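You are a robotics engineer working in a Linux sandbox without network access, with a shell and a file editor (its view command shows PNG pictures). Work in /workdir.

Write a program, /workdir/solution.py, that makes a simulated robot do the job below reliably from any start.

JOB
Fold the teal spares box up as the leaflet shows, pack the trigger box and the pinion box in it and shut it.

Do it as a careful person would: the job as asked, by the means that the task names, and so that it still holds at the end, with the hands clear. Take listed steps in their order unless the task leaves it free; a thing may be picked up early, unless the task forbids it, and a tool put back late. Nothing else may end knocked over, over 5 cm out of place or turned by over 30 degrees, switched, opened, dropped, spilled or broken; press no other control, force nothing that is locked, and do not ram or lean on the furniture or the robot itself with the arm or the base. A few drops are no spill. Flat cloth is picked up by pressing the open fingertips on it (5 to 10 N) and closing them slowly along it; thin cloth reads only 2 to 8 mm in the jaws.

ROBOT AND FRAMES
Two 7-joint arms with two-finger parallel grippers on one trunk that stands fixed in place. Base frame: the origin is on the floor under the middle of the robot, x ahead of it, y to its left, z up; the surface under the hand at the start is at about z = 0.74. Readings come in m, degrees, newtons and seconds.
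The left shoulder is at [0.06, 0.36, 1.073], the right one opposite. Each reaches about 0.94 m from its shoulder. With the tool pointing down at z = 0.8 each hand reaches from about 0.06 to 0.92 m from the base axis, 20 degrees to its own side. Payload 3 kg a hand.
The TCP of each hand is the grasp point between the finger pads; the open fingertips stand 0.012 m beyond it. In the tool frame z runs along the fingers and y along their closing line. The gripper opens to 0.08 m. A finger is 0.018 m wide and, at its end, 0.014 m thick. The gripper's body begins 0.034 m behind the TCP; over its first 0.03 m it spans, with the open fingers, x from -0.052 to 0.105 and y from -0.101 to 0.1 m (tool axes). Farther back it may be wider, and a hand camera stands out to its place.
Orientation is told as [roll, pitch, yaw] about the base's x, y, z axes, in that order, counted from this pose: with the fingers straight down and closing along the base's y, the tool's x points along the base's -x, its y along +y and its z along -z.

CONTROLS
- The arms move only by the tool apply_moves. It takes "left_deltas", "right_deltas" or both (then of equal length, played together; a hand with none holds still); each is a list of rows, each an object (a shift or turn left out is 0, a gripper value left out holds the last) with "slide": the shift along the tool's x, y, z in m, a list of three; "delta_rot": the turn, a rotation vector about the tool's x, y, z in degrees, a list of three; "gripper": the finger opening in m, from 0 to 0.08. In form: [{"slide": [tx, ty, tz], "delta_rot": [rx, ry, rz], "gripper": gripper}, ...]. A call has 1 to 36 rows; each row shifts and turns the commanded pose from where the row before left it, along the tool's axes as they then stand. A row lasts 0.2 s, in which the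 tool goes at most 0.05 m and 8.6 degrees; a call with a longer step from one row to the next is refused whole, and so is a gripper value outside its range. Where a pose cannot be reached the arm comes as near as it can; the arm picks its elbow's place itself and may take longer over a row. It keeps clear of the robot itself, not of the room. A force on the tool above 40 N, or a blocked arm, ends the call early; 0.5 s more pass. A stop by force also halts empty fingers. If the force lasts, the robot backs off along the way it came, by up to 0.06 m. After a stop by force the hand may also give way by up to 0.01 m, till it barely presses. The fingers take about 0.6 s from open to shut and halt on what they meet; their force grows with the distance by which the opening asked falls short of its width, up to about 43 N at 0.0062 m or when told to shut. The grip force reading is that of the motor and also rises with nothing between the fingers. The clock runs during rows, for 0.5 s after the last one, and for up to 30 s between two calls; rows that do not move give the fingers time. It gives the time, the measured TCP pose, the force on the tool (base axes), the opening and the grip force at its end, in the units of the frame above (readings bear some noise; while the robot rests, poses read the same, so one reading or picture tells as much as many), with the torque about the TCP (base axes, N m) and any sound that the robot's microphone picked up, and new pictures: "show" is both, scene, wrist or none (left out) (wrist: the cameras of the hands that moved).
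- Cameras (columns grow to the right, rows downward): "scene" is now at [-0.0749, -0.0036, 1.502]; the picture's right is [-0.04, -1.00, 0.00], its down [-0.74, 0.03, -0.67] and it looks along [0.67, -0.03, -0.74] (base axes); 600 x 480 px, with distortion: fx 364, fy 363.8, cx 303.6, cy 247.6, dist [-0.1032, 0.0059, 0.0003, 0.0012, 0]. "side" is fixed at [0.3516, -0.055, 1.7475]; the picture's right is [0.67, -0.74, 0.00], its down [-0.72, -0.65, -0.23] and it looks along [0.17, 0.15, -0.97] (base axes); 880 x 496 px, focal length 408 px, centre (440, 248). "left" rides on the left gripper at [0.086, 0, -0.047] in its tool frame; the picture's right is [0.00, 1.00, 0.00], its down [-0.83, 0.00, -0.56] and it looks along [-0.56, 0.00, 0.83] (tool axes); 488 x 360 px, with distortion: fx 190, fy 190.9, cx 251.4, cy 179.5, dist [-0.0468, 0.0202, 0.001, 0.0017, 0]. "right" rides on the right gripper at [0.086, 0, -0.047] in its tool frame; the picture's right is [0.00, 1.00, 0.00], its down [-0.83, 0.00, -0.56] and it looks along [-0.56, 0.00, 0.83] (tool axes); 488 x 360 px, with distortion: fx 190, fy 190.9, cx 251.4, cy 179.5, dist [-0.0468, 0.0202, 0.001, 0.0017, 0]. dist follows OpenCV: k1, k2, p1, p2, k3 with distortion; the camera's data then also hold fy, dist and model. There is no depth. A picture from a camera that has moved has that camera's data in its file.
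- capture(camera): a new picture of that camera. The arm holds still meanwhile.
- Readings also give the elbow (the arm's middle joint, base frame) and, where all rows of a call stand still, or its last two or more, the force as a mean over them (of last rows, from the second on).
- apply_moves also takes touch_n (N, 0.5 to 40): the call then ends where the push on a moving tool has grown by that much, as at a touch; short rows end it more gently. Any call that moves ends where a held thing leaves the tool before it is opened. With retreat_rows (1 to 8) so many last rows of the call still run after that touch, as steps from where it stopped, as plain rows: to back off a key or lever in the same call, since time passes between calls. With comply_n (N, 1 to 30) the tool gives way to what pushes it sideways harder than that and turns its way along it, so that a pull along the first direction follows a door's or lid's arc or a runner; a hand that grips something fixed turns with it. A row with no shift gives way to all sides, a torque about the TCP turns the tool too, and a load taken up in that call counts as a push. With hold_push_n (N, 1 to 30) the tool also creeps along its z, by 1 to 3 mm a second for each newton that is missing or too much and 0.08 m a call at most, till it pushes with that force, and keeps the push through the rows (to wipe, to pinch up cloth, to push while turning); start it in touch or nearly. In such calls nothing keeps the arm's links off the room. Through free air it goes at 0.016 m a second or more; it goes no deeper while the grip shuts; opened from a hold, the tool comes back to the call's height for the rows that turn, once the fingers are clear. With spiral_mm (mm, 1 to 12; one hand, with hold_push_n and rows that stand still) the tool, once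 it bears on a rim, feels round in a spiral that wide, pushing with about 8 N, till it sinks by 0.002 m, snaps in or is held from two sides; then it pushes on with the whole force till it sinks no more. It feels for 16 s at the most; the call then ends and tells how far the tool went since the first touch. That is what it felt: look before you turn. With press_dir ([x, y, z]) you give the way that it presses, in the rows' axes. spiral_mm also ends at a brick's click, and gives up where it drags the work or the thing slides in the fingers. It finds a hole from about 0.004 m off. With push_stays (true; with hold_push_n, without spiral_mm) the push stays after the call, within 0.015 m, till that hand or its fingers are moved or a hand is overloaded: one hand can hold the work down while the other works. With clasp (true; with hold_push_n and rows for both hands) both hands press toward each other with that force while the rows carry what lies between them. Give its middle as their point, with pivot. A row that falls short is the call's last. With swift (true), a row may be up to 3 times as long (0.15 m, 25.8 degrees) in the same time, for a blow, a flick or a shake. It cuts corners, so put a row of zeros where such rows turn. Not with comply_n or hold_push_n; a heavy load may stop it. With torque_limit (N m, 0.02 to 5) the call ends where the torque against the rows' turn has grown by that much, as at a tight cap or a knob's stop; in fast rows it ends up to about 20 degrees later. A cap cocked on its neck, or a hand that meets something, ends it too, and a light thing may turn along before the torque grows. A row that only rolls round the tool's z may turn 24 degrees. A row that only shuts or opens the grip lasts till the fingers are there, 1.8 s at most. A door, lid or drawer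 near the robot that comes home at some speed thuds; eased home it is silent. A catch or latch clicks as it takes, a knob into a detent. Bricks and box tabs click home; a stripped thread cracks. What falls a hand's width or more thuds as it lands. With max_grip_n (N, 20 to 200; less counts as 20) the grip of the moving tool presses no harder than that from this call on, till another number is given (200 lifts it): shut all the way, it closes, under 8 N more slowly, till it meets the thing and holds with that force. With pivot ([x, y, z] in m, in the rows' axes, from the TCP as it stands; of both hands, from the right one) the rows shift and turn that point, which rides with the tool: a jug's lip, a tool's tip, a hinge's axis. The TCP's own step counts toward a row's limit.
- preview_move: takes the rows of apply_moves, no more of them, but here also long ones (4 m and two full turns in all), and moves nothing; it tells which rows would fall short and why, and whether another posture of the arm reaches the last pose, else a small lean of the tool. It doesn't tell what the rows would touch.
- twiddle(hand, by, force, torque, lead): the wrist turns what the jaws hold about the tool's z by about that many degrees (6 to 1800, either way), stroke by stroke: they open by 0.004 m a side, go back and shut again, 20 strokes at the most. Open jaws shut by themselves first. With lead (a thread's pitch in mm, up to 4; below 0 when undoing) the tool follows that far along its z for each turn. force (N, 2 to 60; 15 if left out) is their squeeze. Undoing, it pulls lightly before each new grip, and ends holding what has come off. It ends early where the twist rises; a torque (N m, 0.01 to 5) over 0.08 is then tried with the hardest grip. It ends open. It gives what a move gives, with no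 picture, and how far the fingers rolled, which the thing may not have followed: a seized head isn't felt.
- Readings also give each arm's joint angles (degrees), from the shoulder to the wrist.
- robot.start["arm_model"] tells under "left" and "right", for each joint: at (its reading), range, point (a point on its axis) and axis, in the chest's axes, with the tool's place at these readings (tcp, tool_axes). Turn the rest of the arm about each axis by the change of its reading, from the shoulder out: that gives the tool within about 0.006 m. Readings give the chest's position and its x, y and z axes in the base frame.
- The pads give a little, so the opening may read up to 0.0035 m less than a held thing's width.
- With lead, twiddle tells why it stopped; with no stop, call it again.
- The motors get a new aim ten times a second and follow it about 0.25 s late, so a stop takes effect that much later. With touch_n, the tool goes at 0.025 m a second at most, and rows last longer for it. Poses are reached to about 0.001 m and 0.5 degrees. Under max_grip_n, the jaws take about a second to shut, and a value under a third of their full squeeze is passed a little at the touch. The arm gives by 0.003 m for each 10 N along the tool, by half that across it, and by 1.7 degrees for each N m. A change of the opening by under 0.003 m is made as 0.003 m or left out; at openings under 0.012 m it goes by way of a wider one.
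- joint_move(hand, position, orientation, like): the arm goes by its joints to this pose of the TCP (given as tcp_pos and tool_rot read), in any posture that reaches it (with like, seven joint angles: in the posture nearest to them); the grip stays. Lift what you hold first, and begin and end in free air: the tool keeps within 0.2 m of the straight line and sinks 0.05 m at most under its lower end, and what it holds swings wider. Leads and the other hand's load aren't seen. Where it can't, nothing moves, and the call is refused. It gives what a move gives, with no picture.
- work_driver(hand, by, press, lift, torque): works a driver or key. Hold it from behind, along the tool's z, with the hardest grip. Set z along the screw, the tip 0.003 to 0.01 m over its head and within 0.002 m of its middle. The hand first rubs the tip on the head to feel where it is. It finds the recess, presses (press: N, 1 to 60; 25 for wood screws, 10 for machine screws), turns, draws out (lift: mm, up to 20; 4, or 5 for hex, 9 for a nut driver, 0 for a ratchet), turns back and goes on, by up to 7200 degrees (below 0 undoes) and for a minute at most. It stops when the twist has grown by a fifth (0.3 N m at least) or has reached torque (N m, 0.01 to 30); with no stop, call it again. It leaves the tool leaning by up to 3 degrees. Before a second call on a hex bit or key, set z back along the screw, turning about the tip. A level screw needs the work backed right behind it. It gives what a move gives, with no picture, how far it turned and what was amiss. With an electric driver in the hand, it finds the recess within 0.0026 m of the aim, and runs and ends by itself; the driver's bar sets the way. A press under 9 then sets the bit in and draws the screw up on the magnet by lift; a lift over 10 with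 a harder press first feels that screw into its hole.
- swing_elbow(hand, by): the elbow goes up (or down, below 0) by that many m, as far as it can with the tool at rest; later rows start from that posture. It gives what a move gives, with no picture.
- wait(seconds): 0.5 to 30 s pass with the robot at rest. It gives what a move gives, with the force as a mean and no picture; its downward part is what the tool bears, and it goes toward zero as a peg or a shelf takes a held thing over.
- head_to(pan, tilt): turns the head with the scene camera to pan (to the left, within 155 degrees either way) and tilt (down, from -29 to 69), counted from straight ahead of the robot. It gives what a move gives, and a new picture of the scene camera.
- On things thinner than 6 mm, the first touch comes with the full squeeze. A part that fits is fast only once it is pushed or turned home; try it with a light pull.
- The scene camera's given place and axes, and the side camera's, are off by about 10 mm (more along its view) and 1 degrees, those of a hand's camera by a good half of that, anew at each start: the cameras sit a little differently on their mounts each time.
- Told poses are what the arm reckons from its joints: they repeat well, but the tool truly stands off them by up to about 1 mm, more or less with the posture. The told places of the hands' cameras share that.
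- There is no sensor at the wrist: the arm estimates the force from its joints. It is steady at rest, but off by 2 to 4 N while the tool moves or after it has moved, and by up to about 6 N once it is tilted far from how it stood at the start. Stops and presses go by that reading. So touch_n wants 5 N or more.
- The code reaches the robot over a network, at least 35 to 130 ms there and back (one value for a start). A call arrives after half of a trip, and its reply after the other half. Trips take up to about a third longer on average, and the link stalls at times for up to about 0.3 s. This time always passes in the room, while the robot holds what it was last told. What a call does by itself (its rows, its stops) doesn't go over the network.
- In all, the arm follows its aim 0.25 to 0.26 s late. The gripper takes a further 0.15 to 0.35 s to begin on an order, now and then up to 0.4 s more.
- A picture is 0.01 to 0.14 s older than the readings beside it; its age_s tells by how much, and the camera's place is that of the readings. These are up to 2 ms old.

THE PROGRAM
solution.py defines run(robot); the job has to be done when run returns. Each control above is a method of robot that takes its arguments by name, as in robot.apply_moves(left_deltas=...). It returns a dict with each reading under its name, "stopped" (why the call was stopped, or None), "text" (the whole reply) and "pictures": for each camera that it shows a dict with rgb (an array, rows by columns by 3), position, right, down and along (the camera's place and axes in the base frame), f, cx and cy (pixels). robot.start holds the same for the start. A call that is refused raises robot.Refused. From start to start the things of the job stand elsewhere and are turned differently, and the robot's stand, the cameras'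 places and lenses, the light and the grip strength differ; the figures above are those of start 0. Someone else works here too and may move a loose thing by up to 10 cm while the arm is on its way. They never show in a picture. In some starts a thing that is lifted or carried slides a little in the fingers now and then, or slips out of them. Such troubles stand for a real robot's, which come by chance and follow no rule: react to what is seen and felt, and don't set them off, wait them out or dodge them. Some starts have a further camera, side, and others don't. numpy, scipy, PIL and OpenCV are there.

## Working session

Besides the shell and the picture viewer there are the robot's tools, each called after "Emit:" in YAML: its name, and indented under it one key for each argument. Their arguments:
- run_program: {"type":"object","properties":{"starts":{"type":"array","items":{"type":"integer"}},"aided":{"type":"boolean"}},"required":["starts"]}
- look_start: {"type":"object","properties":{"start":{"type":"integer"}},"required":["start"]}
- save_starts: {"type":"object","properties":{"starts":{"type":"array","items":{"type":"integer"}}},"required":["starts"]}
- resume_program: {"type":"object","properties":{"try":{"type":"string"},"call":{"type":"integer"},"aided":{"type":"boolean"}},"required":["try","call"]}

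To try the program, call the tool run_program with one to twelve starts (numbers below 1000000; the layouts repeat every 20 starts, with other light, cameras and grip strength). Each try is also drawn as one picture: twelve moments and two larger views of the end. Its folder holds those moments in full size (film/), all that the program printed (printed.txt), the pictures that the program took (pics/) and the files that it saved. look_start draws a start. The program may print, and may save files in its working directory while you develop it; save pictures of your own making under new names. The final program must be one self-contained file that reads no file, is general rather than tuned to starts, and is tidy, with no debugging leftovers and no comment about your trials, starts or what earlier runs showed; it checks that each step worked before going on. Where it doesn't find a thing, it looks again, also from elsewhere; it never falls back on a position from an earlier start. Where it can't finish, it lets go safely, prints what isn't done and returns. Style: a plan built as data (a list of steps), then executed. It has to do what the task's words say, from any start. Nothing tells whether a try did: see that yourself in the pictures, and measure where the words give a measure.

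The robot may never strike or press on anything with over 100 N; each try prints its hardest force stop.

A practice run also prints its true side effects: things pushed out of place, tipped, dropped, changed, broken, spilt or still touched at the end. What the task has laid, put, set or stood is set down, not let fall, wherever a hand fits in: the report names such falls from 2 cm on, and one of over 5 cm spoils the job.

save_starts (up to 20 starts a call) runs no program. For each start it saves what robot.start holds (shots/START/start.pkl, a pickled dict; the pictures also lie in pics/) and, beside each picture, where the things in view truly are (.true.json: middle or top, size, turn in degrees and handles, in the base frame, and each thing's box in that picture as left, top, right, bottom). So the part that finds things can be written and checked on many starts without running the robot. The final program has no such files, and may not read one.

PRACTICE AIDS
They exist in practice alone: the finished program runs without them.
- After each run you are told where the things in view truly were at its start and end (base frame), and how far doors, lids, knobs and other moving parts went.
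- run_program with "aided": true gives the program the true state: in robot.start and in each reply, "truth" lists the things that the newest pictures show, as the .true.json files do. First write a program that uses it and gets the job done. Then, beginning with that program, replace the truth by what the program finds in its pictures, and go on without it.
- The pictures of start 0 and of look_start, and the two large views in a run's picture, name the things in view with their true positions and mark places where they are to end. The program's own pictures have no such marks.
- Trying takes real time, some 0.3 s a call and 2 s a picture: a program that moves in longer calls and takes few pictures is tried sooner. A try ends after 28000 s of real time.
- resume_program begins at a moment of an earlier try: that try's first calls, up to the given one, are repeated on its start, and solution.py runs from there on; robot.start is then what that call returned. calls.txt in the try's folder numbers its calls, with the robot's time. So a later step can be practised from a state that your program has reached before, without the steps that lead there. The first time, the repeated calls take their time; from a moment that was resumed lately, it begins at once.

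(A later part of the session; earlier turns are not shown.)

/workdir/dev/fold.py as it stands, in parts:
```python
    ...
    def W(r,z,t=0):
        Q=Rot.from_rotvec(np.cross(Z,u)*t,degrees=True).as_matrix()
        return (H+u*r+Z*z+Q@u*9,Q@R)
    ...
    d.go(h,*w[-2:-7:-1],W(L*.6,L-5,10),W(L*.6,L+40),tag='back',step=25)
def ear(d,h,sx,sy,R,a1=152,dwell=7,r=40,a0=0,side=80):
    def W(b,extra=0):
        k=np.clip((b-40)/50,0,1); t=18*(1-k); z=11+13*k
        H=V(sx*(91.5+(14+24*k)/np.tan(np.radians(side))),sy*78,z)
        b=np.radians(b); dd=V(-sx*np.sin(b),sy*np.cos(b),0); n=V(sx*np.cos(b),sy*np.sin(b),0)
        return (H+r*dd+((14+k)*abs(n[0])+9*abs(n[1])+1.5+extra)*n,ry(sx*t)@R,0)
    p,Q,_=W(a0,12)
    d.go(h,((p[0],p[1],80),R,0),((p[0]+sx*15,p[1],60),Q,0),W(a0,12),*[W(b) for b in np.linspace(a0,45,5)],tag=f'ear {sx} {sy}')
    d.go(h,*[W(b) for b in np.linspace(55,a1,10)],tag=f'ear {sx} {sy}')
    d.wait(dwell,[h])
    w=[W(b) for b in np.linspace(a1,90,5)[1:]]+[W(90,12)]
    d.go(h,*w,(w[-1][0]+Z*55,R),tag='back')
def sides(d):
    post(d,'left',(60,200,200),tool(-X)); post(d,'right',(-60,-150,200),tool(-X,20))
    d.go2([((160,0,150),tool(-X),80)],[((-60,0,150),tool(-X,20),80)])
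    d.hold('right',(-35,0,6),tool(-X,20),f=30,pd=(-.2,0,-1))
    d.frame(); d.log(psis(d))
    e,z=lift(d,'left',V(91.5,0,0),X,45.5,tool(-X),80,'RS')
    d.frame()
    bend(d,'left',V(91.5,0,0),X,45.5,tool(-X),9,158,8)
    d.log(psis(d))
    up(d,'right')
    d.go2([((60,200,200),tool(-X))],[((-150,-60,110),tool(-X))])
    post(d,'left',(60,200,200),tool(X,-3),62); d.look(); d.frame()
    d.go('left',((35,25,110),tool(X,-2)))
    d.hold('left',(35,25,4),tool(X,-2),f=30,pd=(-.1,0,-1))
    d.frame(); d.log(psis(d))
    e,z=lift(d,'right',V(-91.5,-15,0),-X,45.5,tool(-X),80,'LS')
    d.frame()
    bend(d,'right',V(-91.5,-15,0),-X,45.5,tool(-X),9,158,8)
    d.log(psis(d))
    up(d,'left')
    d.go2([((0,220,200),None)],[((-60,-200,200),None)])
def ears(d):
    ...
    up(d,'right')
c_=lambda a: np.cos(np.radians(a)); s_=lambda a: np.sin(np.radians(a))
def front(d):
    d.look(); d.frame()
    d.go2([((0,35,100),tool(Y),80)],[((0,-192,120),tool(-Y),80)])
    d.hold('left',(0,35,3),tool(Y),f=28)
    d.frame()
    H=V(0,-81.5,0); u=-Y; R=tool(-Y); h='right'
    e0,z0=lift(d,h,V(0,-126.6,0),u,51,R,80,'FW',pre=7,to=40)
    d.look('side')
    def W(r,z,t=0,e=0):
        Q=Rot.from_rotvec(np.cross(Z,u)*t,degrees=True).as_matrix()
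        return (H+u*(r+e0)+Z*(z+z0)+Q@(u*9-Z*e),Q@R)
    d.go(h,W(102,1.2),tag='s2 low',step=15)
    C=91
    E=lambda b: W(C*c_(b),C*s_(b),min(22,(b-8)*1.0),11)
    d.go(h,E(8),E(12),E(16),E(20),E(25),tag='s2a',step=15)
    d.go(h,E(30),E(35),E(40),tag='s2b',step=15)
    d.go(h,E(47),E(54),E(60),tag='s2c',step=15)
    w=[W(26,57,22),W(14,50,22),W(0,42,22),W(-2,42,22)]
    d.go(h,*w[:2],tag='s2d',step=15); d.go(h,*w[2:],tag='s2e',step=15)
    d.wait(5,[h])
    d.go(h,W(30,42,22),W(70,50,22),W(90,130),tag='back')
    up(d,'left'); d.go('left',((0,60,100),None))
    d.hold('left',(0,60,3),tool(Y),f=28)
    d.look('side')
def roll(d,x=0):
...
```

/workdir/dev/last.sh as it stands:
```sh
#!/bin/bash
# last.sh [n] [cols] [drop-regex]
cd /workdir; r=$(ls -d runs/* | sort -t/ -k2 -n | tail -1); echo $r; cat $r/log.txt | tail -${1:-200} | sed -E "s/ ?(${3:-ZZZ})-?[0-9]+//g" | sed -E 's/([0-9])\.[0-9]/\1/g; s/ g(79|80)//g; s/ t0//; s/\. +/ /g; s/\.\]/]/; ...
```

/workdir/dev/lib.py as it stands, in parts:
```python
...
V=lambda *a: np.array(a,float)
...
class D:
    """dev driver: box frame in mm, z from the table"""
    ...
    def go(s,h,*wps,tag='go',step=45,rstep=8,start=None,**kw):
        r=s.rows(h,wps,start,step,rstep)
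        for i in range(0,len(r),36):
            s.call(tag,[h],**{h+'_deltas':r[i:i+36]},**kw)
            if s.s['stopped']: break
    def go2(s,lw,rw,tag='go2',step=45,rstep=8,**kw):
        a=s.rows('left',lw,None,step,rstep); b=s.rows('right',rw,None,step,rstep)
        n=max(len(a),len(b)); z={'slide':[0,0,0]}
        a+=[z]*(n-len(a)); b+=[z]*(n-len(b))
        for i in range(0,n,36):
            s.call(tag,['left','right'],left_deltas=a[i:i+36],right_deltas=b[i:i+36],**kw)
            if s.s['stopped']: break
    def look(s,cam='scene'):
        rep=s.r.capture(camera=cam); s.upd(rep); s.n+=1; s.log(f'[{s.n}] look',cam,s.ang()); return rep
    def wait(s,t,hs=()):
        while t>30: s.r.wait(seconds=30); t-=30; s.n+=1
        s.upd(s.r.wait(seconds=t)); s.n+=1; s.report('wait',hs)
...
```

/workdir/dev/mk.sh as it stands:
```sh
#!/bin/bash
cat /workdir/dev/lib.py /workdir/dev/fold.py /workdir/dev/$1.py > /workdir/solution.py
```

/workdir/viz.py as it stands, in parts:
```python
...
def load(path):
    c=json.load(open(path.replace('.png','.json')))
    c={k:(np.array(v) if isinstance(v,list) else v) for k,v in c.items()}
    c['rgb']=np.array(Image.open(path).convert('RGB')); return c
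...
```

```bash
cd /workdir; python3 - <<'E'
s=open('/workdir/dev/fold.py').read()
s=s.replace("def ear(d,h,sx,sy,R,a1=152,dwell=7,r=40,a0=0,side=80):","def ear(d,h,sx,sy,R,a1=140,dwell=7,r=40,a0=-28,side=86):")
s=s.replace("t=18*(1-k); z=11+13*k","t=16*(1-k); z=8+2*k")
s=s.replace("H=V(sx*(91.5+(14+24*k)/np.tan(np.radians(side))),sy*78,z)","H=V(sx*(91.5+12/np.tan(np.radians(side))),sy*78,z)")
s=s.replace("W(a0,12),*[W(b) for b in np.linspace(a0,45,5)],tag=f'ear {sx} {sy}')","W(a0,12),*[W(b) for b in np.linspace(a0,20,5)],tag=f'ear {sx} {sy}')\n    d.go(h,W(32),W(45),tag='ear')")
s=s.replace("np.linspace(a1,90,5)[1:]]+[W(90,12)]","np.linspace(a1,82,5)[1:]]+[W(80,12)]")
open('/workdir/dev/fold.py','w').write(s)
E
cat > dev/e10.py <<'E'
def run(robot):
    d=D(robot)
    try:
        ears(d)
    except SystemExit: pass
    d.look('side'); d.look()
E
dev/mk.sh e10
```

```text
(no output)
```

Emit:
resume_program:
  try: "034_start14"
  call: 32
  aided: true

```text
start 14: the program ran to its end; ended at 101 s after 13 calls; force stops 1, the hardest at 45 N; side effects: spares box right front ear is still touched; picture: runs/035_start14/film.png
truly, at the start (base frame, m): teal spares box middle [0.518, 0.091, 0.741], turned 9.0 degrees; trigger box middle [0.633, -0.313, 0.754], turned -109.0 degrees; teal spares box inside top [0.518, 0.093, 0.743], turned 9.0 degrees; pinion box middle [0.617, -0.157, 0.756], turned -104.0 degrees; teal spares box back wall middle [0.502, 0.194, 0.741], turned to -0.0 degrees (shut 90.0, open 0.0); teal spares box left side middle [0.406, 0.073, 0.741], turned to 0.0 degrees (shut 90.0, open 0.0); teal spares box left back ear middle [0.389, 0.175, 0.741], turned to 0.0 degrees (shut 90.0, open 0.0); teal spares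 box right side middle [0.631, 0.109, 0.741], turned to 0.0 degrees (shut 90.0, open 0.0); teal spares box right back ear middle [0.614, 0.212, 0.741], turned to 0.0 degrees (shut 90.0, open 0.0); teal spares box lid middle [0.486, 0.292, 0.741], turned to 0.0 degrees (shut 90.0, open 0.0); teal spares box front wall middle [0.535, -0.012, 0.741], turned to -0.0 degrees (shut 90.0, open 0.0); teal spares box wall top middle [0.539, -0.037, 0.741], turned to -0.0 degrees (shut 90.0, open 0.0); teal spares box left lid wing middle [0.382, 0.278, 0.741], turned to 0.0 degrees (shut 90.0, open 0.0); teal spares box left front ear middle [0.423, -0.033, 0.741], turned to -0.0 degrees (shut 90.0, open 0.0); teal spares box right lid wing middle [0.588, 0.311, 0.741], turned to 0.0 degrees (shut 90.0, open 0.0); teal spares box right front ear middle [0.648, 0.004, 0.741], turned to -0.0 degrees (shut 90.0, open 0.0)
truly, at the end (base frame, m): teal spares box middle [0.504, 0.106, 0.742], turned 7.0 degrees; trigger box middle [0.633, -0.313, 0.754], turned -109.0 degrees; teal spares box inside top [0.503, 0.108, 0.744], turned 7.0 degrees; pinion box middle [0.617, -0.157, 0.756], turned -104.0 degrees; teal spares box right front ear middle [0.586, 0.016, 0.765], turned to 42.9 degrees (shut 90.0, open 0.0); teal spares box back wall middle [0.491, 0.21, 0.742], turned to 0.5 degrees (shut 90.0, open 0.0); teal spares box wall top middle [0.519, -0.023, 0.742], turned to 1.3 degrees (shut 90.0, open 0.0); teal spares box front wall middle [0.516, 0.003, 0.742], turned to -2.2 degrees (shut 90.0, open 0.0); teal spares box inner wall middle [0.522, -0.048, 0.742], turned to 1.3 degrees (shut 90.0, open 0.0); teal spares box right side middle [0.594, 0.117, 0.765], turned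 to 90.9 degrees (shut 90.0, open 0.0); teal spares box right back ear middle [0.59, 0.22, 0.764], turned to -18.2 degrees (shut 90.0, open 0.0); teal spares box left side middle [0.413, 0.096, 0.765], turned to 89.5 degrees (shut 90.0, open 0.0); teal spares box left back ear middle [0.39, 0.195, 0.764], turned to -25.6 degrees (shut 90.0, open 0.0); teal spares box lid middle [0.48, 0.308, 0.741], turned to 0.0 degrees (shut 90.0, open 0.0); teal spares box right lid wing middle [0.583, 0.323, 0.742], turned to 0.0 degrees (shut 90.0, open 0.0); teal spares box left front ear middle [0.412, -0.009, 0.765], turned to -25.6 degrees (shut 90.0, open 0.0)
truly, parts that move: teal spares box back wall turns from 90 (shut) to 0 (open) degrees: -0 at the start, -0 to 0.5 on the way, 0.5 at the end; teal spares box left side turns from 90 (shut) to 0 (open) degrees: 0 at the start, 0 to 151.9 on the way, 89.5 at the end; teal spares box left back ear turns from 90 (shut) to 0 (open) degrees: 0 at the start, -49.6 to 0.1 on the way, -25.6 at the end; teal spares box right side turns from 90 (shut) to 0 (open) degrees: 0 at the start, 0 to 149.7 on the way, 90.9 at the end; teal spares box right back ear turns from 90 (shut) to 0 (open) degrees: 0 at the start, -40.7 to 0 on the way, -18.2 at the end; teal spares box lid turns from 90 (shut) to 0 (open) degrees: 0 at the start, -0.2 to 0.1 on the way, 0 at the end; teal spares box front wall turns from 90 (shut) to 0 (open) degrees: -0 at the start, -2.2 to -0 on the way, -2.2 at the end; teal spares box wall top turns from 90 (shut) to 0 (open) degrees: -0 at the start, -0 to 1.3 on the way, 1.3 at the end
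```

```bash
cd /workdir && dev/last.sh 50 150 | grep -E "ear|back|look"
```

```text
[1] look scene b[0 0 1] y10 LFE-26 RFE-18 LBE-26 RBE-18
[4] look scene b[0 0 1] y10 LFE-26 RFE-18 LBE-26 RBE-18
[9] ear 1 -1: r (95 -121 7) F(-1 0 0) g0 b[1 -1 1] y10 LS90 RS91 RFE18 LBE-26 RBE-18
[10] ear: r (76 -119 8) F(-1 0 0) g0 b[1 -1 1] y9 LS90 RS93 RFE44 LBE-26 RBE-18
[11] ear 1 -1: r (63 -107 18) F(-2 0 1) g0 b[-11 15 2] y7 LS90 RS91 LFE-26 RFE44 LBE-26 RBE-18 FW-2 WT1 IW1 STOP row 6 (right hand): the force on the 
[12] look side b[-10 16 2] y7 LS90 RS91 LFE-26 RFE43 LBE-26 RBE-18 FW-2 WT1 IW1 BW0
[13] look scene b[-10 16 2] y7 LS90 RS91 LFE-26 RFE43 LBE-26 RBE-18 FW-2 WT1 IW1 BW0
```

```bash
cd /workdir; python3 - <<'E'
s=open('/workdir/dev/fold.py').read()
s=s.replace("t=16*(1-k); z=8+2*k","t=16*(1-k); z=8+11*s_(max(b,0))")
s=s.replace("side=86):","side=82):")
s=s.replace("c_=lambda a: np.cos(np.radians(a)); s_=lambda a: np.sin(np.radians(a))\n","")
s="c_=lambda a: np.cos(np.radians(a)); s_=lambda a: np.sin(np.radians(a))\n"+s
s=s.replace("    d.go(h,*[W(b) for b in np.linspace(55,a1,10)],tag=f'ear {sx} {sy}')","    d.go(h,*[W(b) for b in np.linspace(55,90,4)],tag=f'ear 90')\n    d.go(h,*[W(b) for b in np.linspace(100,a1,5)],tag=f'ear max')")
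open('/workdir/dev/fold.py','w').write(s)
E
dev/mk.sh e10
```

```text
(no output)
```

Emit:
resume_program:
  try: "034_start14"
  call: 32
  aided: true

```text
start 14: the program ran to its end; ended at 140 s after 28 calls; force stops 1, the hardest at 40 N; side effects: spares box is still touched; picture: runs/036_start14/film.png
truly, at the start (base frame, m): teal spares box middle [0.518, 0.091, 0.741], turned 9.0 degrees; trigger box middle [0.633, -0.313, 0.754], turned -109.0 degrees; teal spares box inside top [0.518, 0.093, 0.743], turned 9.0 degrees; pinion box middle [0.617, -0.157, 0.756], turned -104.0 degrees; teal spares box back wall middle [0.502, 0.194, 0.741], turned to -0.0 degrees (shut 90.0, open 0.0); teal spares box left side middle [0.406, 0.073, 0.741], turned to 0.0 degrees (shut 90.0, open 0.0); teal spares box left back ear middle [0.389, 0.175, 0.741], turned to 0.0 degrees (shut 90.0, open 0.0); teal spares box right side middle [0.631, 0.109, 0.741], turned to 0.0 degrees (shut 90.0, open 0.0); teal spares box right back ear middle [0.614, 0.212, 0.741], turned to 0.0 degrees (shut 90.0, open 0.0); teal spares box lid middle [0.486, 0.292, 0.741], turned to 0.0 degrees (shut 90.0, open 0.0); teal spares box front wall middle [0.535, -0.012, 0.741], turned to -0.0 degrees (shut 90.0, open 0.0); teal spares box wall top middle [0.539, -0.037, 0.741], turned to -0.0 degrees (shut 90.0, open 0.0); teal spares box left lid wing middle [0.382, 0.278, 0.741], turned to 0.0 degrees (shut 90.0, open 0.0); teal spares box left front ear middle [0.423, -0.033, 0.741], turned to -0.0 degrees (shut 90.0, open 0.0); teal spares box right lid wing middle [0.588, 0.311, 0.741], turned to 0.0 degrees (shut 90.0, open 0.0); teal spares box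 right front ear middle [0.648, 0.004, 0.741], turned to -0.0 degrees (shut 90.0, open 0.0)
truly, at the end (base frame, m): teal spares box middle [0.518, 0.091, 0.741], turned 9.0 degrees; trigger box middle [0.633, -0.313, 0.754], turned -109.0 degrees; teal spares box inside top [0.518, 0.093, 0.743], turned 9.0 degrees; pinion box middle [0.617, -0.157, 0.756], turned -104.0 degrees; teal spares box right back ear middle [0.603, 0.209, 0.762], turned to -18.2 degrees (shut 90.0, open 0.0); teal spares box front wall middle [0.535, -0.012, 0.742], turned to 0.0 degrees (shut 90.0, open 0.0); teal spares box left front ear middle [0.466, 0.002, 0.768], turned to 88.5 degrees (shut 90.0, open 0.0); teal spares box right front ear middle [0.597, 0.024, 0.768], turned to 87.5 degrees (shut 90.0, open 0.0); teal spares box wall top middle [0.54, -0.037, 0.742], turned to 0.0 degrees (shut 90.0, open 0.0); teal spares box inner wall middle [0.544, -0.062, 0.742], turned to 0.0 degrees (shut 90.0, open 0.0); teal spares box right side middle [0.612, 0.107, 0.764], turned to 80.4 degrees (shut 90.0, open 0.0); teal spares box left side middle [0.425, 0.076, 0.764], turned to 82.0 degrees (shut 90.0, open 0.0); teal spares box right lid wing middle [0.587, 0.312, 0.742], turned to -0.0 degrees (shut 90.0, open 0.0); teal spares box back wall middle [0.501, 0.194, 0.742], turned to 0.1 degrees (shut 90.0, open 0.0); teal spares box lid middle [0.485, 0.292, 0.742], turned to -0.1 degrees (shut 90.0, open 0.0); teal spares box left back ear middle [0.397, 0.174, 0.762], turned to -25.6 degrees (shut 90.0, open 0.0)
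truly, parts that move: teal spares box back wall turns from 90 (shut) to 0 (open) degrees: -0 at the start, -0 to 0.2 on the way, 0.1 at the end; teal spares box left side turns from 90 (shut) to 0 (open) degrees: 0 at the start, 0 to 91.5 on the way, 82 at the end; teal spares box left back ear turns from 90 (shut) to 0 (open) degrees: 0 at the start, -25.6 to 0 on the way, -25.6 at the end; teal spares box right side turns from 90 (shut) to 0 (open) degrees: 0 at the start, 0 to 92 on the way, 80.4 at the end; teal spares box right back ear turns from 90 (shut) to 0 (open) degrees: 0 at the start, -18.3 to 0 on the way, -18.2 at the end; teal spares box lid turns from 90 (shut) to 0 (open) degrees: 0 at the start, -0.2 to 0 on the way, -0.1 at the end; teal spares box front wall turns from 90 (shut) to 0 (open) degrees: -0 at the start, -0 to -0 on the way, 0 at the end; teal spares box wall top turns from 90 (shut) to 0 (open) degrees: -0 at the start, -0 to -0 on the way, 0 at the end
```

```bash
cd /workdir && dev/last.sh 50 150 | grep -E "ear|back|look"
```

```text
[1] look scene b[0 0 1] y10 LFE-26 RFE-18 LBE-26 RBE-18
[4] look scene b[0 0 1] y10 LFE-26 RFE-18 LBE-26 RBE-18
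[9] ear 1 -1: r (95 -121 12) F(-1 0 -0) g0 b[1 -1 1] y9 LS90 RS90 RFE17 LBE-26 RBE-18
[10] ear: r (77 -119 16) F(-1 -1 0) g0 b[1 -1 1] y9 LS90 RS90 RFE42 LBE-26 RBE-18
[11] ear 90: r (53 -88 19) F(0 -1 1) g0 b[1 -1 1] y9 LS90 RS92 LFE-26 RFE97 LBE-26 RBE-18
[12] ear max: r (53 -59 15) F(-1 0 1) g0 b[1 -1 1] y9 LS90 RS87 LFE-26 RFE149 LBE-26 RBE-18
[14] back: r (57 -110 74) F(-2 1 -0) g0 b[1 -1 1] y9 LS90 RS80 LFE-26 RFE88 LBE-26 RBE-18
[15] ear -1 -1: r (-96 -121 12) F(-2 0 0) g0 b[1 -1 1] y9 LS90 RS80 LFE16 RFE88 LBE-26 RBE-18
[16] ear: r (-77 -118 16) F(-2 0 -1) g0 b[1 -1 1] y9 LS90 RS80 LFE44 RFE88 LBE-26 RBE-18
[17] ear 90: r (-53 -88 19) F(-1 -1 1) g0 b[1 -1 1] y9 LS92 RS80 LFE95 RFE88 LBE-26 RBE-18
[18] ear max: r (-53 -58 15) F(0 0 2) g0 b[1 -1 1] y9 LS88 RS80 LFE151 RFE88 LBE-26 RBE-18
[20] back: r (-58 -109 74) F(-1 0 -0) g0 b[1 -1 1] y9 LS82 RS80 LFE89 RFE88 LBE-26 RBE-18
[26] ear 1 1: l (143 94 27) F(-1 0 1) g0 b[1 -1 1] y9 LS82 RS80 LFE88 RFE88 LBE-26 RBE-18 STOP row 9 (left hand): the force on the tool passed its lim
[27] look side b[1 -1 1] y9 LS82 RS80 LFE88 RFE88 LBE-26 RBE-18
[28] look scene b[1 -1 1] y9 LS82 RS80 LFE88 RFE88 LBE-26 RBE-18
```

```bash
cd /workdir && tail -4 runs/036_start14/log.txt | cut -c1-500; ls runs/036_start14/pics | tail -4; python3 - <<'E'
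from PIL import Image; import glob
f=sorted(glob.glob('/workdir/runs/036_start14/pics/*side.png'))[-1]; g=sorted(glob.glob('/workdir/runs/036_start14/pics/*scene.png'))[-1]
a=Image.open(f); b=Image.open(g); c=Image.new('RGB',(1480,496)); c.paste(a,(0,0)); c.paste(b,(880,0)); c.save('/workdir/pics/c.png')
E
```

```text
[25] hold: r (0.7 -54.6 2.8) F(-4.3 -4.6 20.6) g79.5 box [ 1. -1.  1.] y9.0 t0 LS82 RS80 LFE88 RFE88 LBE-26 RBE-18
[26] ear 1 1: l (143.2 94.8 27.5) F(-1.8 -0.3 1.2) g0.0 box [ 1. -1.  1.] y9.0 t0 LS82 RS80 LFE88 RFE88 LBE-26 RBE-18 STOP row 9 (left hand): the force on the tool passed its limit at 40 N (the readings are from after the stop); the commanded pose is now the measured one
[27] look side box [ 1. -1.  1.] y9.0 t0 LS82 RS80 LFE88 RFE88 LBE-26 RBE-18
[28] look scene box [ 1. -1.  1.] y9.0 t0 LS82 RS80 LFE88 RFE88 LBE-26 RBE-18
079_side.json
079_side.png
080_scene.json
080_scene.png
```

View /workdir/pics/c.png

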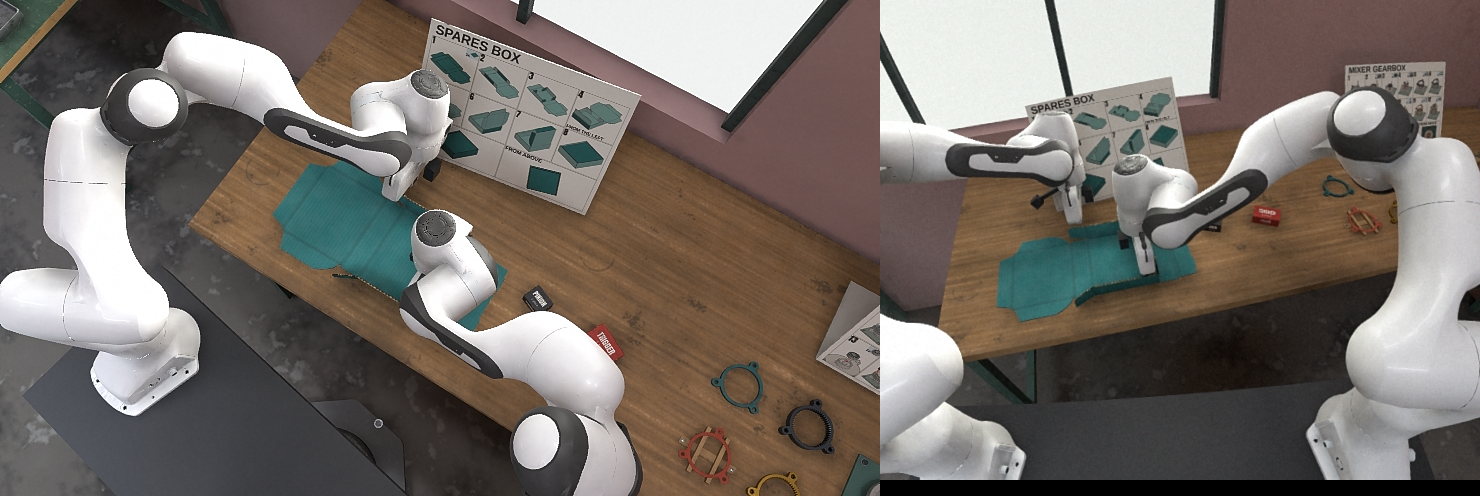

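```bash
cd /workdir && python3 - <<'E'
import json,glob,numpy as np
for s in range(20):
    T={}
    for f in glob.glob(f'shots/{s}/pics/*.true.json'):
        t=json.load(open(f)); t=t if isinstance(t,list) else t['things']
        for x in t: T[x['name']]=x
    b=T['teal spares box']; l=T.get('box leaflet')
    if s==14: print(l)
    if not l: print(s,'no leaflet'); continue
    y=np.radians(b['yaw']); R=np.array([[np.cos(y),np.sin(y)],[-np.sin(y),np.cos(y)]])
    print(s,b['centre'][:2],b['yaw'],'leaf',l['centre'],l['yaw'],l['size'],l.get('tilt'),np.round(R@(np.array(l['centre'][:2])-b['centre'][:2])*1000))
E
```

```text
0 no leaflet
1 no leaflet
2 no leaflet
3 no leaflet
4 [0.438, 0.151] -6.0 leaf [0.773, 0.304, 0.873] -70.0 [0.42, 0.193, 0.265] 0 [317. 187.]
5 no leaflet
6 [0.479, 0.028] 12.0 leaf [0.797, 0.071, 0.873] -63.0 [0.42, 0.193, 0.265] 0 [320. -24.]
7 [0.457, 0.115] 20.0 leaf [0.776, 0.205, 0.873] -68.0 [0.42, 0.193, 0.265] 0 [331. -25.]
8 [0.447, 0.072] -11.0 leaf [0.792, 0.195, 0.873] -66.0 [0.42, 0.193, 0.265] 0 [315. 187.]
9 [0.469, 0.008] -8.0 leaf [0.791, 0.088, 0.873] -77.0 [0.42, 0.193, 0.265] 0 [308. 124.]
10 [0.463, 0.072] 15.0 leaf [0.756, 0.209, 0.873] -74.0 [0.42, 0.193, 0.265] 0 [318.  56.]
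11 no leaflet
12 [0.48, 0.099] 9.0 leaf [0.77, 0.355, 0.873] -70.0 [0.42, 0.193, 0.265] 0 [326. 207.]
13 [0.518, 0.062] 1.0 leaf [0.805, 0.134, 0.873] -84.0 [0.42, 0.193, 0.265] 0 [288.  67.]
None
14 no leaflet
15 no leaflet
16 [0.477, 0.153] 25.0 leaf [0.832, 0.301, 0.873] -80.0 [0.42, 0.193, 0.265] 0 [384. -16.]
17 no leaflet
18 [0.551, 0.158] 20.0 leaf [0.841, 0.173, 0.873] -72.0 [0.42, 0.193, 0.265] 0 [278. -85.]
19 [0.583, 0.124] -1.0 leaf [0.87, 0.173, 0.873] -74.0 [0.42, 0.193, 0.265] 0 [286.  54.]
```

View /workdir/pics/lay2.png

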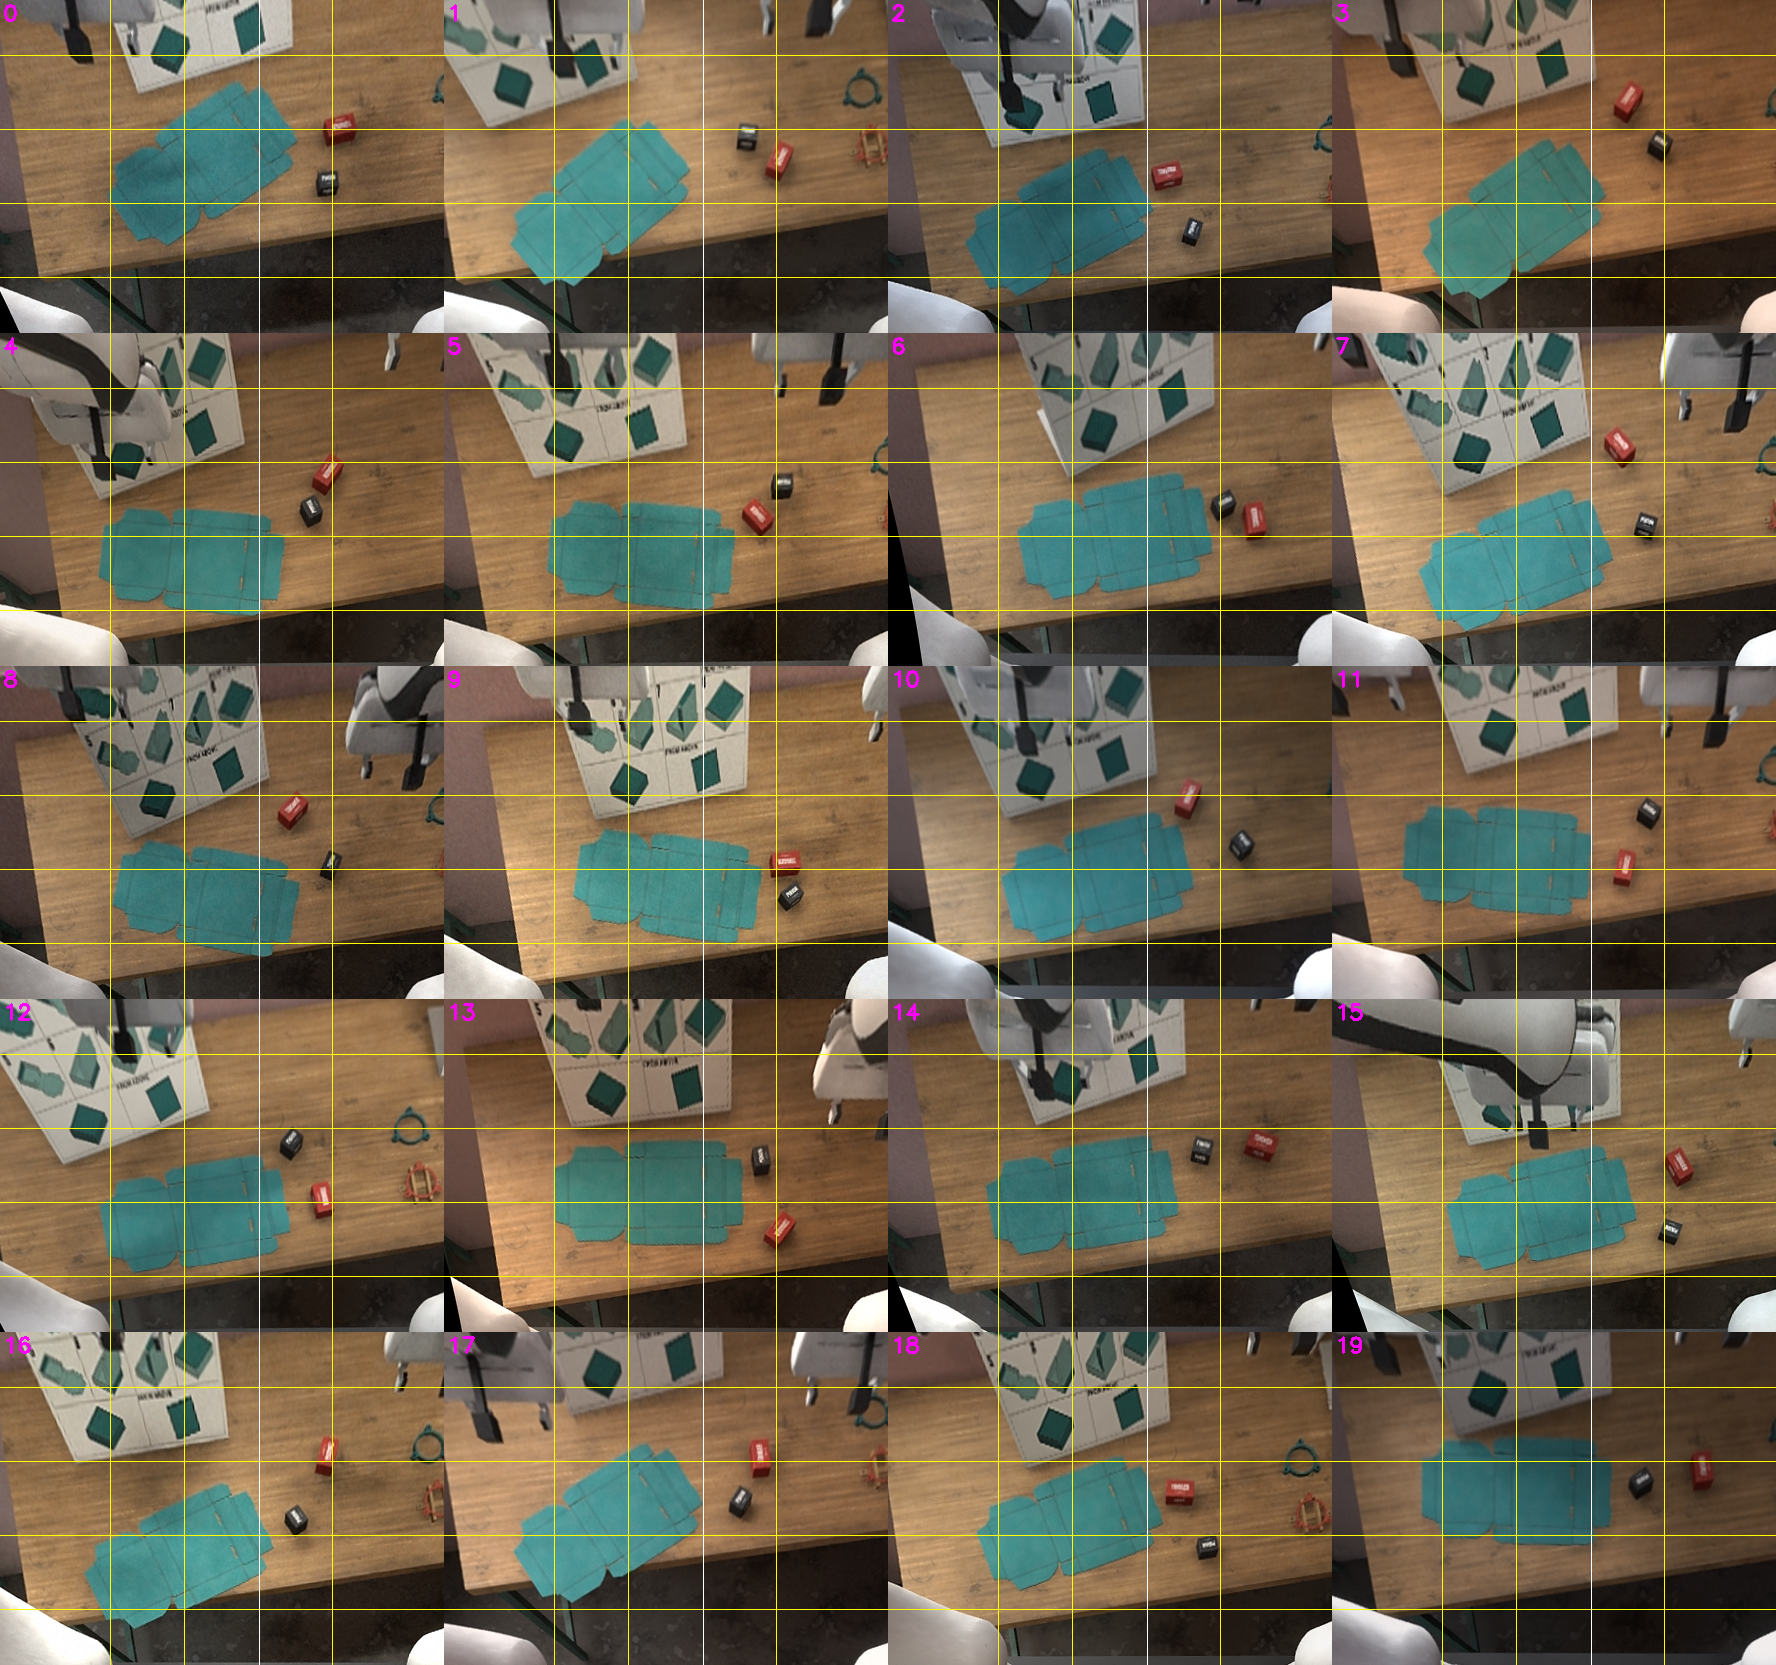

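```bash
cd /workdir; python3 - <<'E'
s=open('/workdir/dev/fold.py').read()
i=s.index('def ear(d'); j=s.index('def sides(d')
new='''def ear(d,h,sx,sy,R,a1=132,dwell=7,r=40,a0=-28,g=50):
    def W(b,extra=0,z=None):
        z=7+11*s_(max(b,0)) if z is None else z
        dd=V(-sx*s_(b),sy*c_(b),0); n=V(sx*c_(b),sy*s_(b),0)
        return (V(sx*(92.5-g/2-7),sy*78,z)+r*dd+(7*abs(n[0])+9*abs(n[1])+1.5+extra)*n,R,g)
    p,Q,_=W(a0,8)
    d.go(h,((p[0],p[1],70),R,g),((p[0],p[1],60),R,g),W(a0,8),*[W(b) for b in np.linspace(a0,20,5)],tag=f'ear {sx} {sy}')
    d.go(h,*[W(b) for b in np.linspace(32,90,6)],tag=f'ear 90')
    d.go(h,*[W(b) for b in np.linspace(100,a1,4)],tag=f'ear max')
    d.wait(dwell,[h])
    w=[W(b,0,z) for b,z in zip(np.linspace(a1,80,5)[1:],(14,12,10,8))]+[W(76,10,7)]
    d.go(h,*w,w[-1],(w[-1][0]+Z*55,R),tag='back')
'''
open('/workdir/dev/fold.py','w').write(s[:i]+new+s[j:])
E
dev/mk.sh e10
```

```text
(no output)
```

Emit:
resume_program:
  try: "034_start14"
  call: 32
  aided: true

```text
start 14: the program ran to its end; ended at 170 s after 36 calls; force stops 0; side effects: none; picture: runs/037_start14/film.png
truly, at the start (base frame, m): teal spares box middle [0.518, 0.091, 0.741], turned 9.0 degrees; trigger box middle [0.633, -0.313, 0.754], turned -109.0 degrees; teal spares box inside top [0.518, 0.093, 0.743], turned 9.0 degrees; pinion box middle [0.617, -0.157, 0.756], turned -104.0 degrees; teal spares box back wall middle [0.502, 0.194, 0.741], turned to -0.0 degrees (shut 90.0, open 0.0); teal spares box left side middle [0.406, 0.073, 0.741], turned to 0.0 degrees (shut 90.0, open 0.0); teal spares box left back ear middle [0.389, 0.175, 0.741], turned to 0.0 degrees (shut 90.0, open 0.0); teal spares box right side middle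 [0.631, 0.109, 0.741], turned to 0.0 degrees (shut 90.0, open 0.0); teal spares box right back ear middle [0.614, 0.212, 0.741], turned to 0.0 degrees (shut 90.0, open 0.0); teal spares box lid middle [0.486, 0.292, 0.741], turned to 0.0 degrees (shut 90.0, open 0.0); teal spares box front wall middle [0.535, -0.012, 0.741], turned to -0.0 degrees (shut 90.0, open 0.0); teal spares box wall top middle [0.539, -0.037, 0.741], turned to -0.0 degrees (shut 90.0, open 0.0); teal spares box left lid wing middle [0.382, 0.278, 0.741], turned to 0.0 degrees (shut 90.0, open 0.0); teal spares box left front ear middle [0.423, -0.033, 0.741], turned to -0.0 degrees (shut 90.0, open 0.0); teal spares box right lid wing middle [0.588, 0.311, 0.741], turned to 0.0 degrees (shut 90.0, open 0.0); teal spares box right front ear middle [0.648, 0.004, 0.741], turned to -0.0 degrees (shut 90.0, open 0.0)
truly, at the end (base frame, m): teal spares box middle [0.518, 0.092, 0.741], turned 9.0 degrees; trigger box middle [0.633, -0.313, 0.754], turned -109.0 degrees; teal spares box inside top [0.518, 0.093, 0.743], turned 9.0 degrees; pinion box middle [0.617, -0.157, 0.756], turned -104.0 degrees; teal spares box left back ear middle [0.44, 0.16, 0.764], turned to 85.8 degrees (shut 90.0, open 0.0); teal spares box back wall middle [0.501, 0.194, 0.742], turned to 0.0 degrees (shut 90.0, open 0.0); teal spares box right front ear middle [0.596, 0.022, 0.766], turned to 83.8 degrees (shut 90.0, open 0.0); teal spares box left front ear middle [0.469, 0.001, 0.764], turned to 83.8 degrees (shut 90.0, open 0.0); teal spares box right back ear middle [0.572, 0.184, 0.766], turned to 81.6 degrees (shut 90.0, open 0.0); teal spares box front wall middle [0.535, -0.011, 0.742], turned to 0.0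 degrees (shut 90.0, open 0.0); teal spares box lid middle [0.485, 0.292, 0.742], turned to -0.1 degrees (shut 90.0, open 0.0); teal spares box left side middle [0.428, 0.077, 0.764], turned to 89.5 degrees (shut 90.0, open 0.0); teal spares box wall top middle [0.54, -0.037, 0.742], turned to -0.0 degrees (shut 90.0, open 0.0); teal spares box right side middle [0.61, 0.107, 0.764], turned to 85.4 degrees (shut 90.0, open 0.0); teal spares box left lid wing middle [0.381, 0.278, 0.742], turned to 0.0 degrees (shut 90.0, open 0.0); teal spares box inner wall middle [0.544, -0.062, 0.742], turned to -0.0 degrees (shut 90.0, open 0.0)
truly, parts that move: teal spares box back wall turns from 90 (shut) to 0 (open) degrees: -0 at the start, -0 to 0.2 on the way, 0 at the end; teal spares box left side turns from 90 (shut) to 0 (open) degrees: 0 at the start, 0 to 90.2 on the way, 89.5 at the end; teal spares box left back ear turns from 90 (shut) to 0 (open) degrees: 0 at the start, -25.6 to 146.9 on the way, 85.8 at the end; teal spares box right side turns from 90 (shut) to 0 (open) degrees: 0 at the start, 0 to 90.3 on the way, 85.4 at the end; teal spares box right back ear turns from 90 (shut) to 0 (open) degrees: 0 at the start, -18.3 to 139.4 on the way, 81.6 at the end; teal spares box lid turns from 90 (shut) to 0 (open) degrees: 0 at the start, -0.2 to 0 on the way, -0.1 at the end; teal spares box front wall turns from 90 (shut) to 0 (open) degrees: -0 at the start, -0 to -0 on the way, 0 at the end; teal spares box wall top turns from 90 (shut) to 0 (open) degrees: -0 at the start, -0 to -0 on the way, -0 at the end
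```

```bash
cd /workdir && dev/last.sh 50 150 | grep -E "ear|back|look"
```

```text
[1] look scene b[0 0 1] y10 LFE-26 RFE-18 LBE-26 RBE-18
[4] look scene b[0 0 1] y10 LFE-26 RFE-18 LBE-26 RBE-18
[9] ear 1 -1: r (56 -120 10) F(0 0 1) g50 b[1 -1 1] y10 LS90 RS88 LFE-26 RFE20 LBE-26 RBE-18
[10] ear 90: r (19 -89 18) F(0 0 -0) g50 b[1 -1 1] y9 LS90 RS90 LFE-26 RFE93 LBE-26 RBE-18
[11] ear max: r (21 -61 15) F(-1 0 0) g50 b[1 -1 1] y9 LS90 RS90 LFE-26 RFE143 LBE-26 RBE-18
[13] back: r (26 -109 62) F(-2 1 0) g50 b[1 -1 1] y9 LS90 RS86 LFE-26 RFE84 LBE-26 RBE-18
[14] ear -1 -1: r (-57 -120 11) F(0 0 1) g50 b[1 -1 1] y9 LS90 RS86 LFE18 RFE84 LBE-26 RBE-18
[15] ear 90: r (-21 -90 18) F(-1 1 1) g50 b[1 -1 1] y9 LS90 RS86 LFE90 RFE84 LBE-26 RBE-18
[16] ear max: r (-22 -62 15) F(-1 0 1) g50 b[1 -1 1] y9 LS90 RS86 LFE143 RFE84 LBE-26 RBE-18
[18] back: r (-27 -109 62) F(0 0 -0) g50 b[1 -1 1] y9 LS90 RS86 LFE84 RFE84 LBE-26 RBE-18
[24] ear 1 1: l (58 115 11) F(-1 0 -0) g50 b[1 -1 1] y9 LS90 RS88 LFE84 RFE84 LBE-26 RBE23
[25] ear 90: l (24 88 18) F(-2 0 2) g50 b[1 -1 1] y9 LS90 RS90 LFE84 RFE84 LBE-26 RBE90
[26] ear max: l (24 63 15) F(-2 0 0) g50 b[1 -1 1] y9 LS90 RS90 LFE84 RFE84 LBE-26 RBE139
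[28] back: l (30 107 62) F(-2 0 0) g50 b[1 0 1] y9 LS90 RS85 LFE84 RFE84 LBE-26 RBE82
[29] ear -1 1: l (-59 115 11) F(-2 0 2) g50 b[1 0 1] y9 LS90 RS85 LFE84 RFE84 LBE13 RBE82
[30] ear 90: l (-24 88 19) F(-1 1 -0) g50 b[1 0 1] y9 LS90 RS85 LFE84 RFE84 LBE92 RBE82
[31] ear max: l (-25 63 16) F(-1 0 2) g50 b[1 0 1] y9 LS90 RS85 LFE84 RFE84 LBE147 RBE82
[33] back: l (-31 107 62) F(-2 0 0) g50 b[1 0 1] y9 LS90 RS85 LFE84 RFE84 LBE86 RBE82
[35] look side b[1 0 1] y9 LS90 RS85 LFE84 RFE84 LBE86 RBE82
[36] look scene b[1 0 1] y9 LS90 RS85 LFE84 RFE84 LBE86 RBE82
```

```bash
cd /workdir; python3 - <<'E'
s=open('/workdir/dev/fold.py').read()
s=s.replace("w=[W(26,57,22),W(14,50,22),W(0,42,22),W(-2,42,22)]","w=[W(26,59,22),W(14,56,22),W(3,55,22),W(-1,55,22)]")
s=s.replace("d.go(h,W(30,42,22),W(70,50,22),W(90,130),tag='back')","d.go(h,W(30,50,22),W(70,50,22),W(90,130),tag='back')")
s=s.replace("    d.look('side')\n","")
open('/workdir/dev/fold.py','w').write(s)
E
cat > dev/e9.py <<'E'
def run(robot):
    d=D(robot)
    try:
        front(d); roll(d)
        d.go2([((0,220,200),None)],[((0,-200,200),None)])
    except SystemExit: pass
    d.look('side'); d.look()
E
dev/mk.sh e9
```

```text
(no output)
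```

Emit:
resume_program:
  try: "037_start14"
  call: 68
  aided: true

```text
start 14: the program ran to its end; ended at 239 s after 45 calls; force stops 0; side effects: none; picture: runs/038_start14/film.png
truly, at the start (base frame, m): teal spares box middle [0.518, 0.091, 0.741], turned 9.0 degrees; trigger box middle [0.633, -0.313, 0.754], turned -109.0 degrees; teal spares box inside top [0.518, 0.093, 0.743], turned 9.0 degrees; pinion box middle [0.617, -0.157, 0.756], turned -104.0 degrees; teal spares box back wall middle [0.502, 0.194, 0.741], turned to -0.0 degrees (shut 90.0, open 0.0); teal spares box left side middle [0.406, 0.073, 0.741], turned to 0.0 degrees (shut 90.0, open 0.0); teal spares box left back ear middle [0.389, 0.175, 0.741], turned to 0.0 degrees (shut 90.0, open 0.0); teal spares box right side middle [0.631, 0.109, 0.741], turned to 0.0 degrees (shut 90.0, open 0.0); teal spares box right back ear middle [0.614, 0.212, 0.741], turned to 0.0 degrees (shut 90.0, open 0.0); teal spares box lid middle [0.486, 0.292, 0.741], turned to 0.0 degrees (shut 90.0, open 0.0); teal spares box front wall middle [0.535, -0.012, 0.741], turned to -0.0 degrees (shut 90.0, open 0.0); teal spares box wall top middle [0.539, -0.037, 0.741], turned to -0.0 degrees (shut 90.0, open 0.0); teal spares box left lid wing middle [0.382, 0.278, 0.741], turned to 0.0 degrees (shut 90.0, open 0.0); teal spares box left front ear middle [0.423, -0.033, 0.741], turned to -0.0 degrees (shut 90.0, open 0.0); teal spares box right lid wing middle [0.588, 0.311, 0.741], turned to 0.0 degrees (shut 90.0, open 0.0); teal spares box right front ear middle [0.648, 0.004, 0.741], turned to -0.0 degrees (shut 90.0, open 0.0)
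truly, at the end (base frame, m): teal spares box middle [0.518, 0.09, 0.741], turned 10.0 degrees; trigger box middle [0.633, -0.313, 0.754], turned -109.0 degrees; teal spares box inside top [0.518, 0.091, 0.743], turned 10.0 degrees; pinion box middle [0.617, -0.157, 0.756], turned -104.0 degrees; teal spares box inner wall middle [0.533, 0.002, 0.797], turned to 33.3 degrees (shut 90.0, open 0.0); teal spares box wall top middle [0.537, -0.017, 0.78], turned to 57.8 degrees (shut 90.0, open 0.0); teal spares box lid middle [0.484, 0.29, 0.741], turned to -0.0 degrees (shut 90.0, open 0.0); teal spares box front wall middle [0.534, -0.004, 0.759], turned to 52.1 degrees (shut 90.0, open 0.0); teal spares box lid flap middle [0.467, 0.383, 0.742], turned to 0.0 degrees (shut 90.0, open 0.0); teal spares box right front ear middle [0.595, 0.022, 0.765], turned to 86.0 degrees (shut 90.0, open 0.0); teal spares box left front ear middle [0.47, 0.001, 0.764], turned to 87.3 degrees (shut 90.0, open 0.0); teal spares box right lid wing middle [0.586, 0.311, 0.742], turned to 0.0 degrees (shut 90.0, open 0.0); teal spares box left lid wing middle [0.38, 0.275, 0.742], turned to 0.0 degrees (shut 90.0, open 0.0); teal spares box back wall middle [0.5, 0.192, 0.741], turned to 0.0 degrees (shut 90.0, open 0.0); teal spares box right back ear middle [0.57, 0.182, 0.765], turned to 81.4 degrees (shut 90.0, open 0.0); teal spares box left back ear middle [0.439, 0.157, 0.764], turned to 85.6 degrees (shut 90.0, open 0.0)
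truly, parts that move: teal spares box back wall turns from 90 (shut) to 0 (open) degrees: -0 at the start, -0 to 0.2 on the way, 0 at the end; teal spares box left side turns from 90 (shut) to 0 (open) degrees: 0 at the start, 0 to 90.5 on the way, 89.9 at the end; teal spares box left back ear turns from 90 (shut) to 0 (open) degrees: 0 at the start, -25.6 to 146.9 on the way, 85.6 at the end; teal spares box right side turns from 90 (shut) to 0 (open) degrees: 0 at the start, 0 to 90.5 on the way, 88.3 at the end; teal spares box right back ear turns from 90 (shut) to 0 (open) degrees: 0 at the start, -18.3 to 139.4 on the way, 81.4 at the end; teal spares box lid turns from 90 (shut) to 0 (open) degrees: 0 at the start, -0.2 to 0 on the way, -0 at the end; teal spares box front wall turns from 90 (shut) to 0 (open) degrees: -0 at the start, -0.1 to 90.8 on the way, 52.1 at the end; teal spares box wall top turns from 90 (shut) to 0 (open) degrees: -0 at the start, -0 to 98.6 on the way, 57.8 at the end
```

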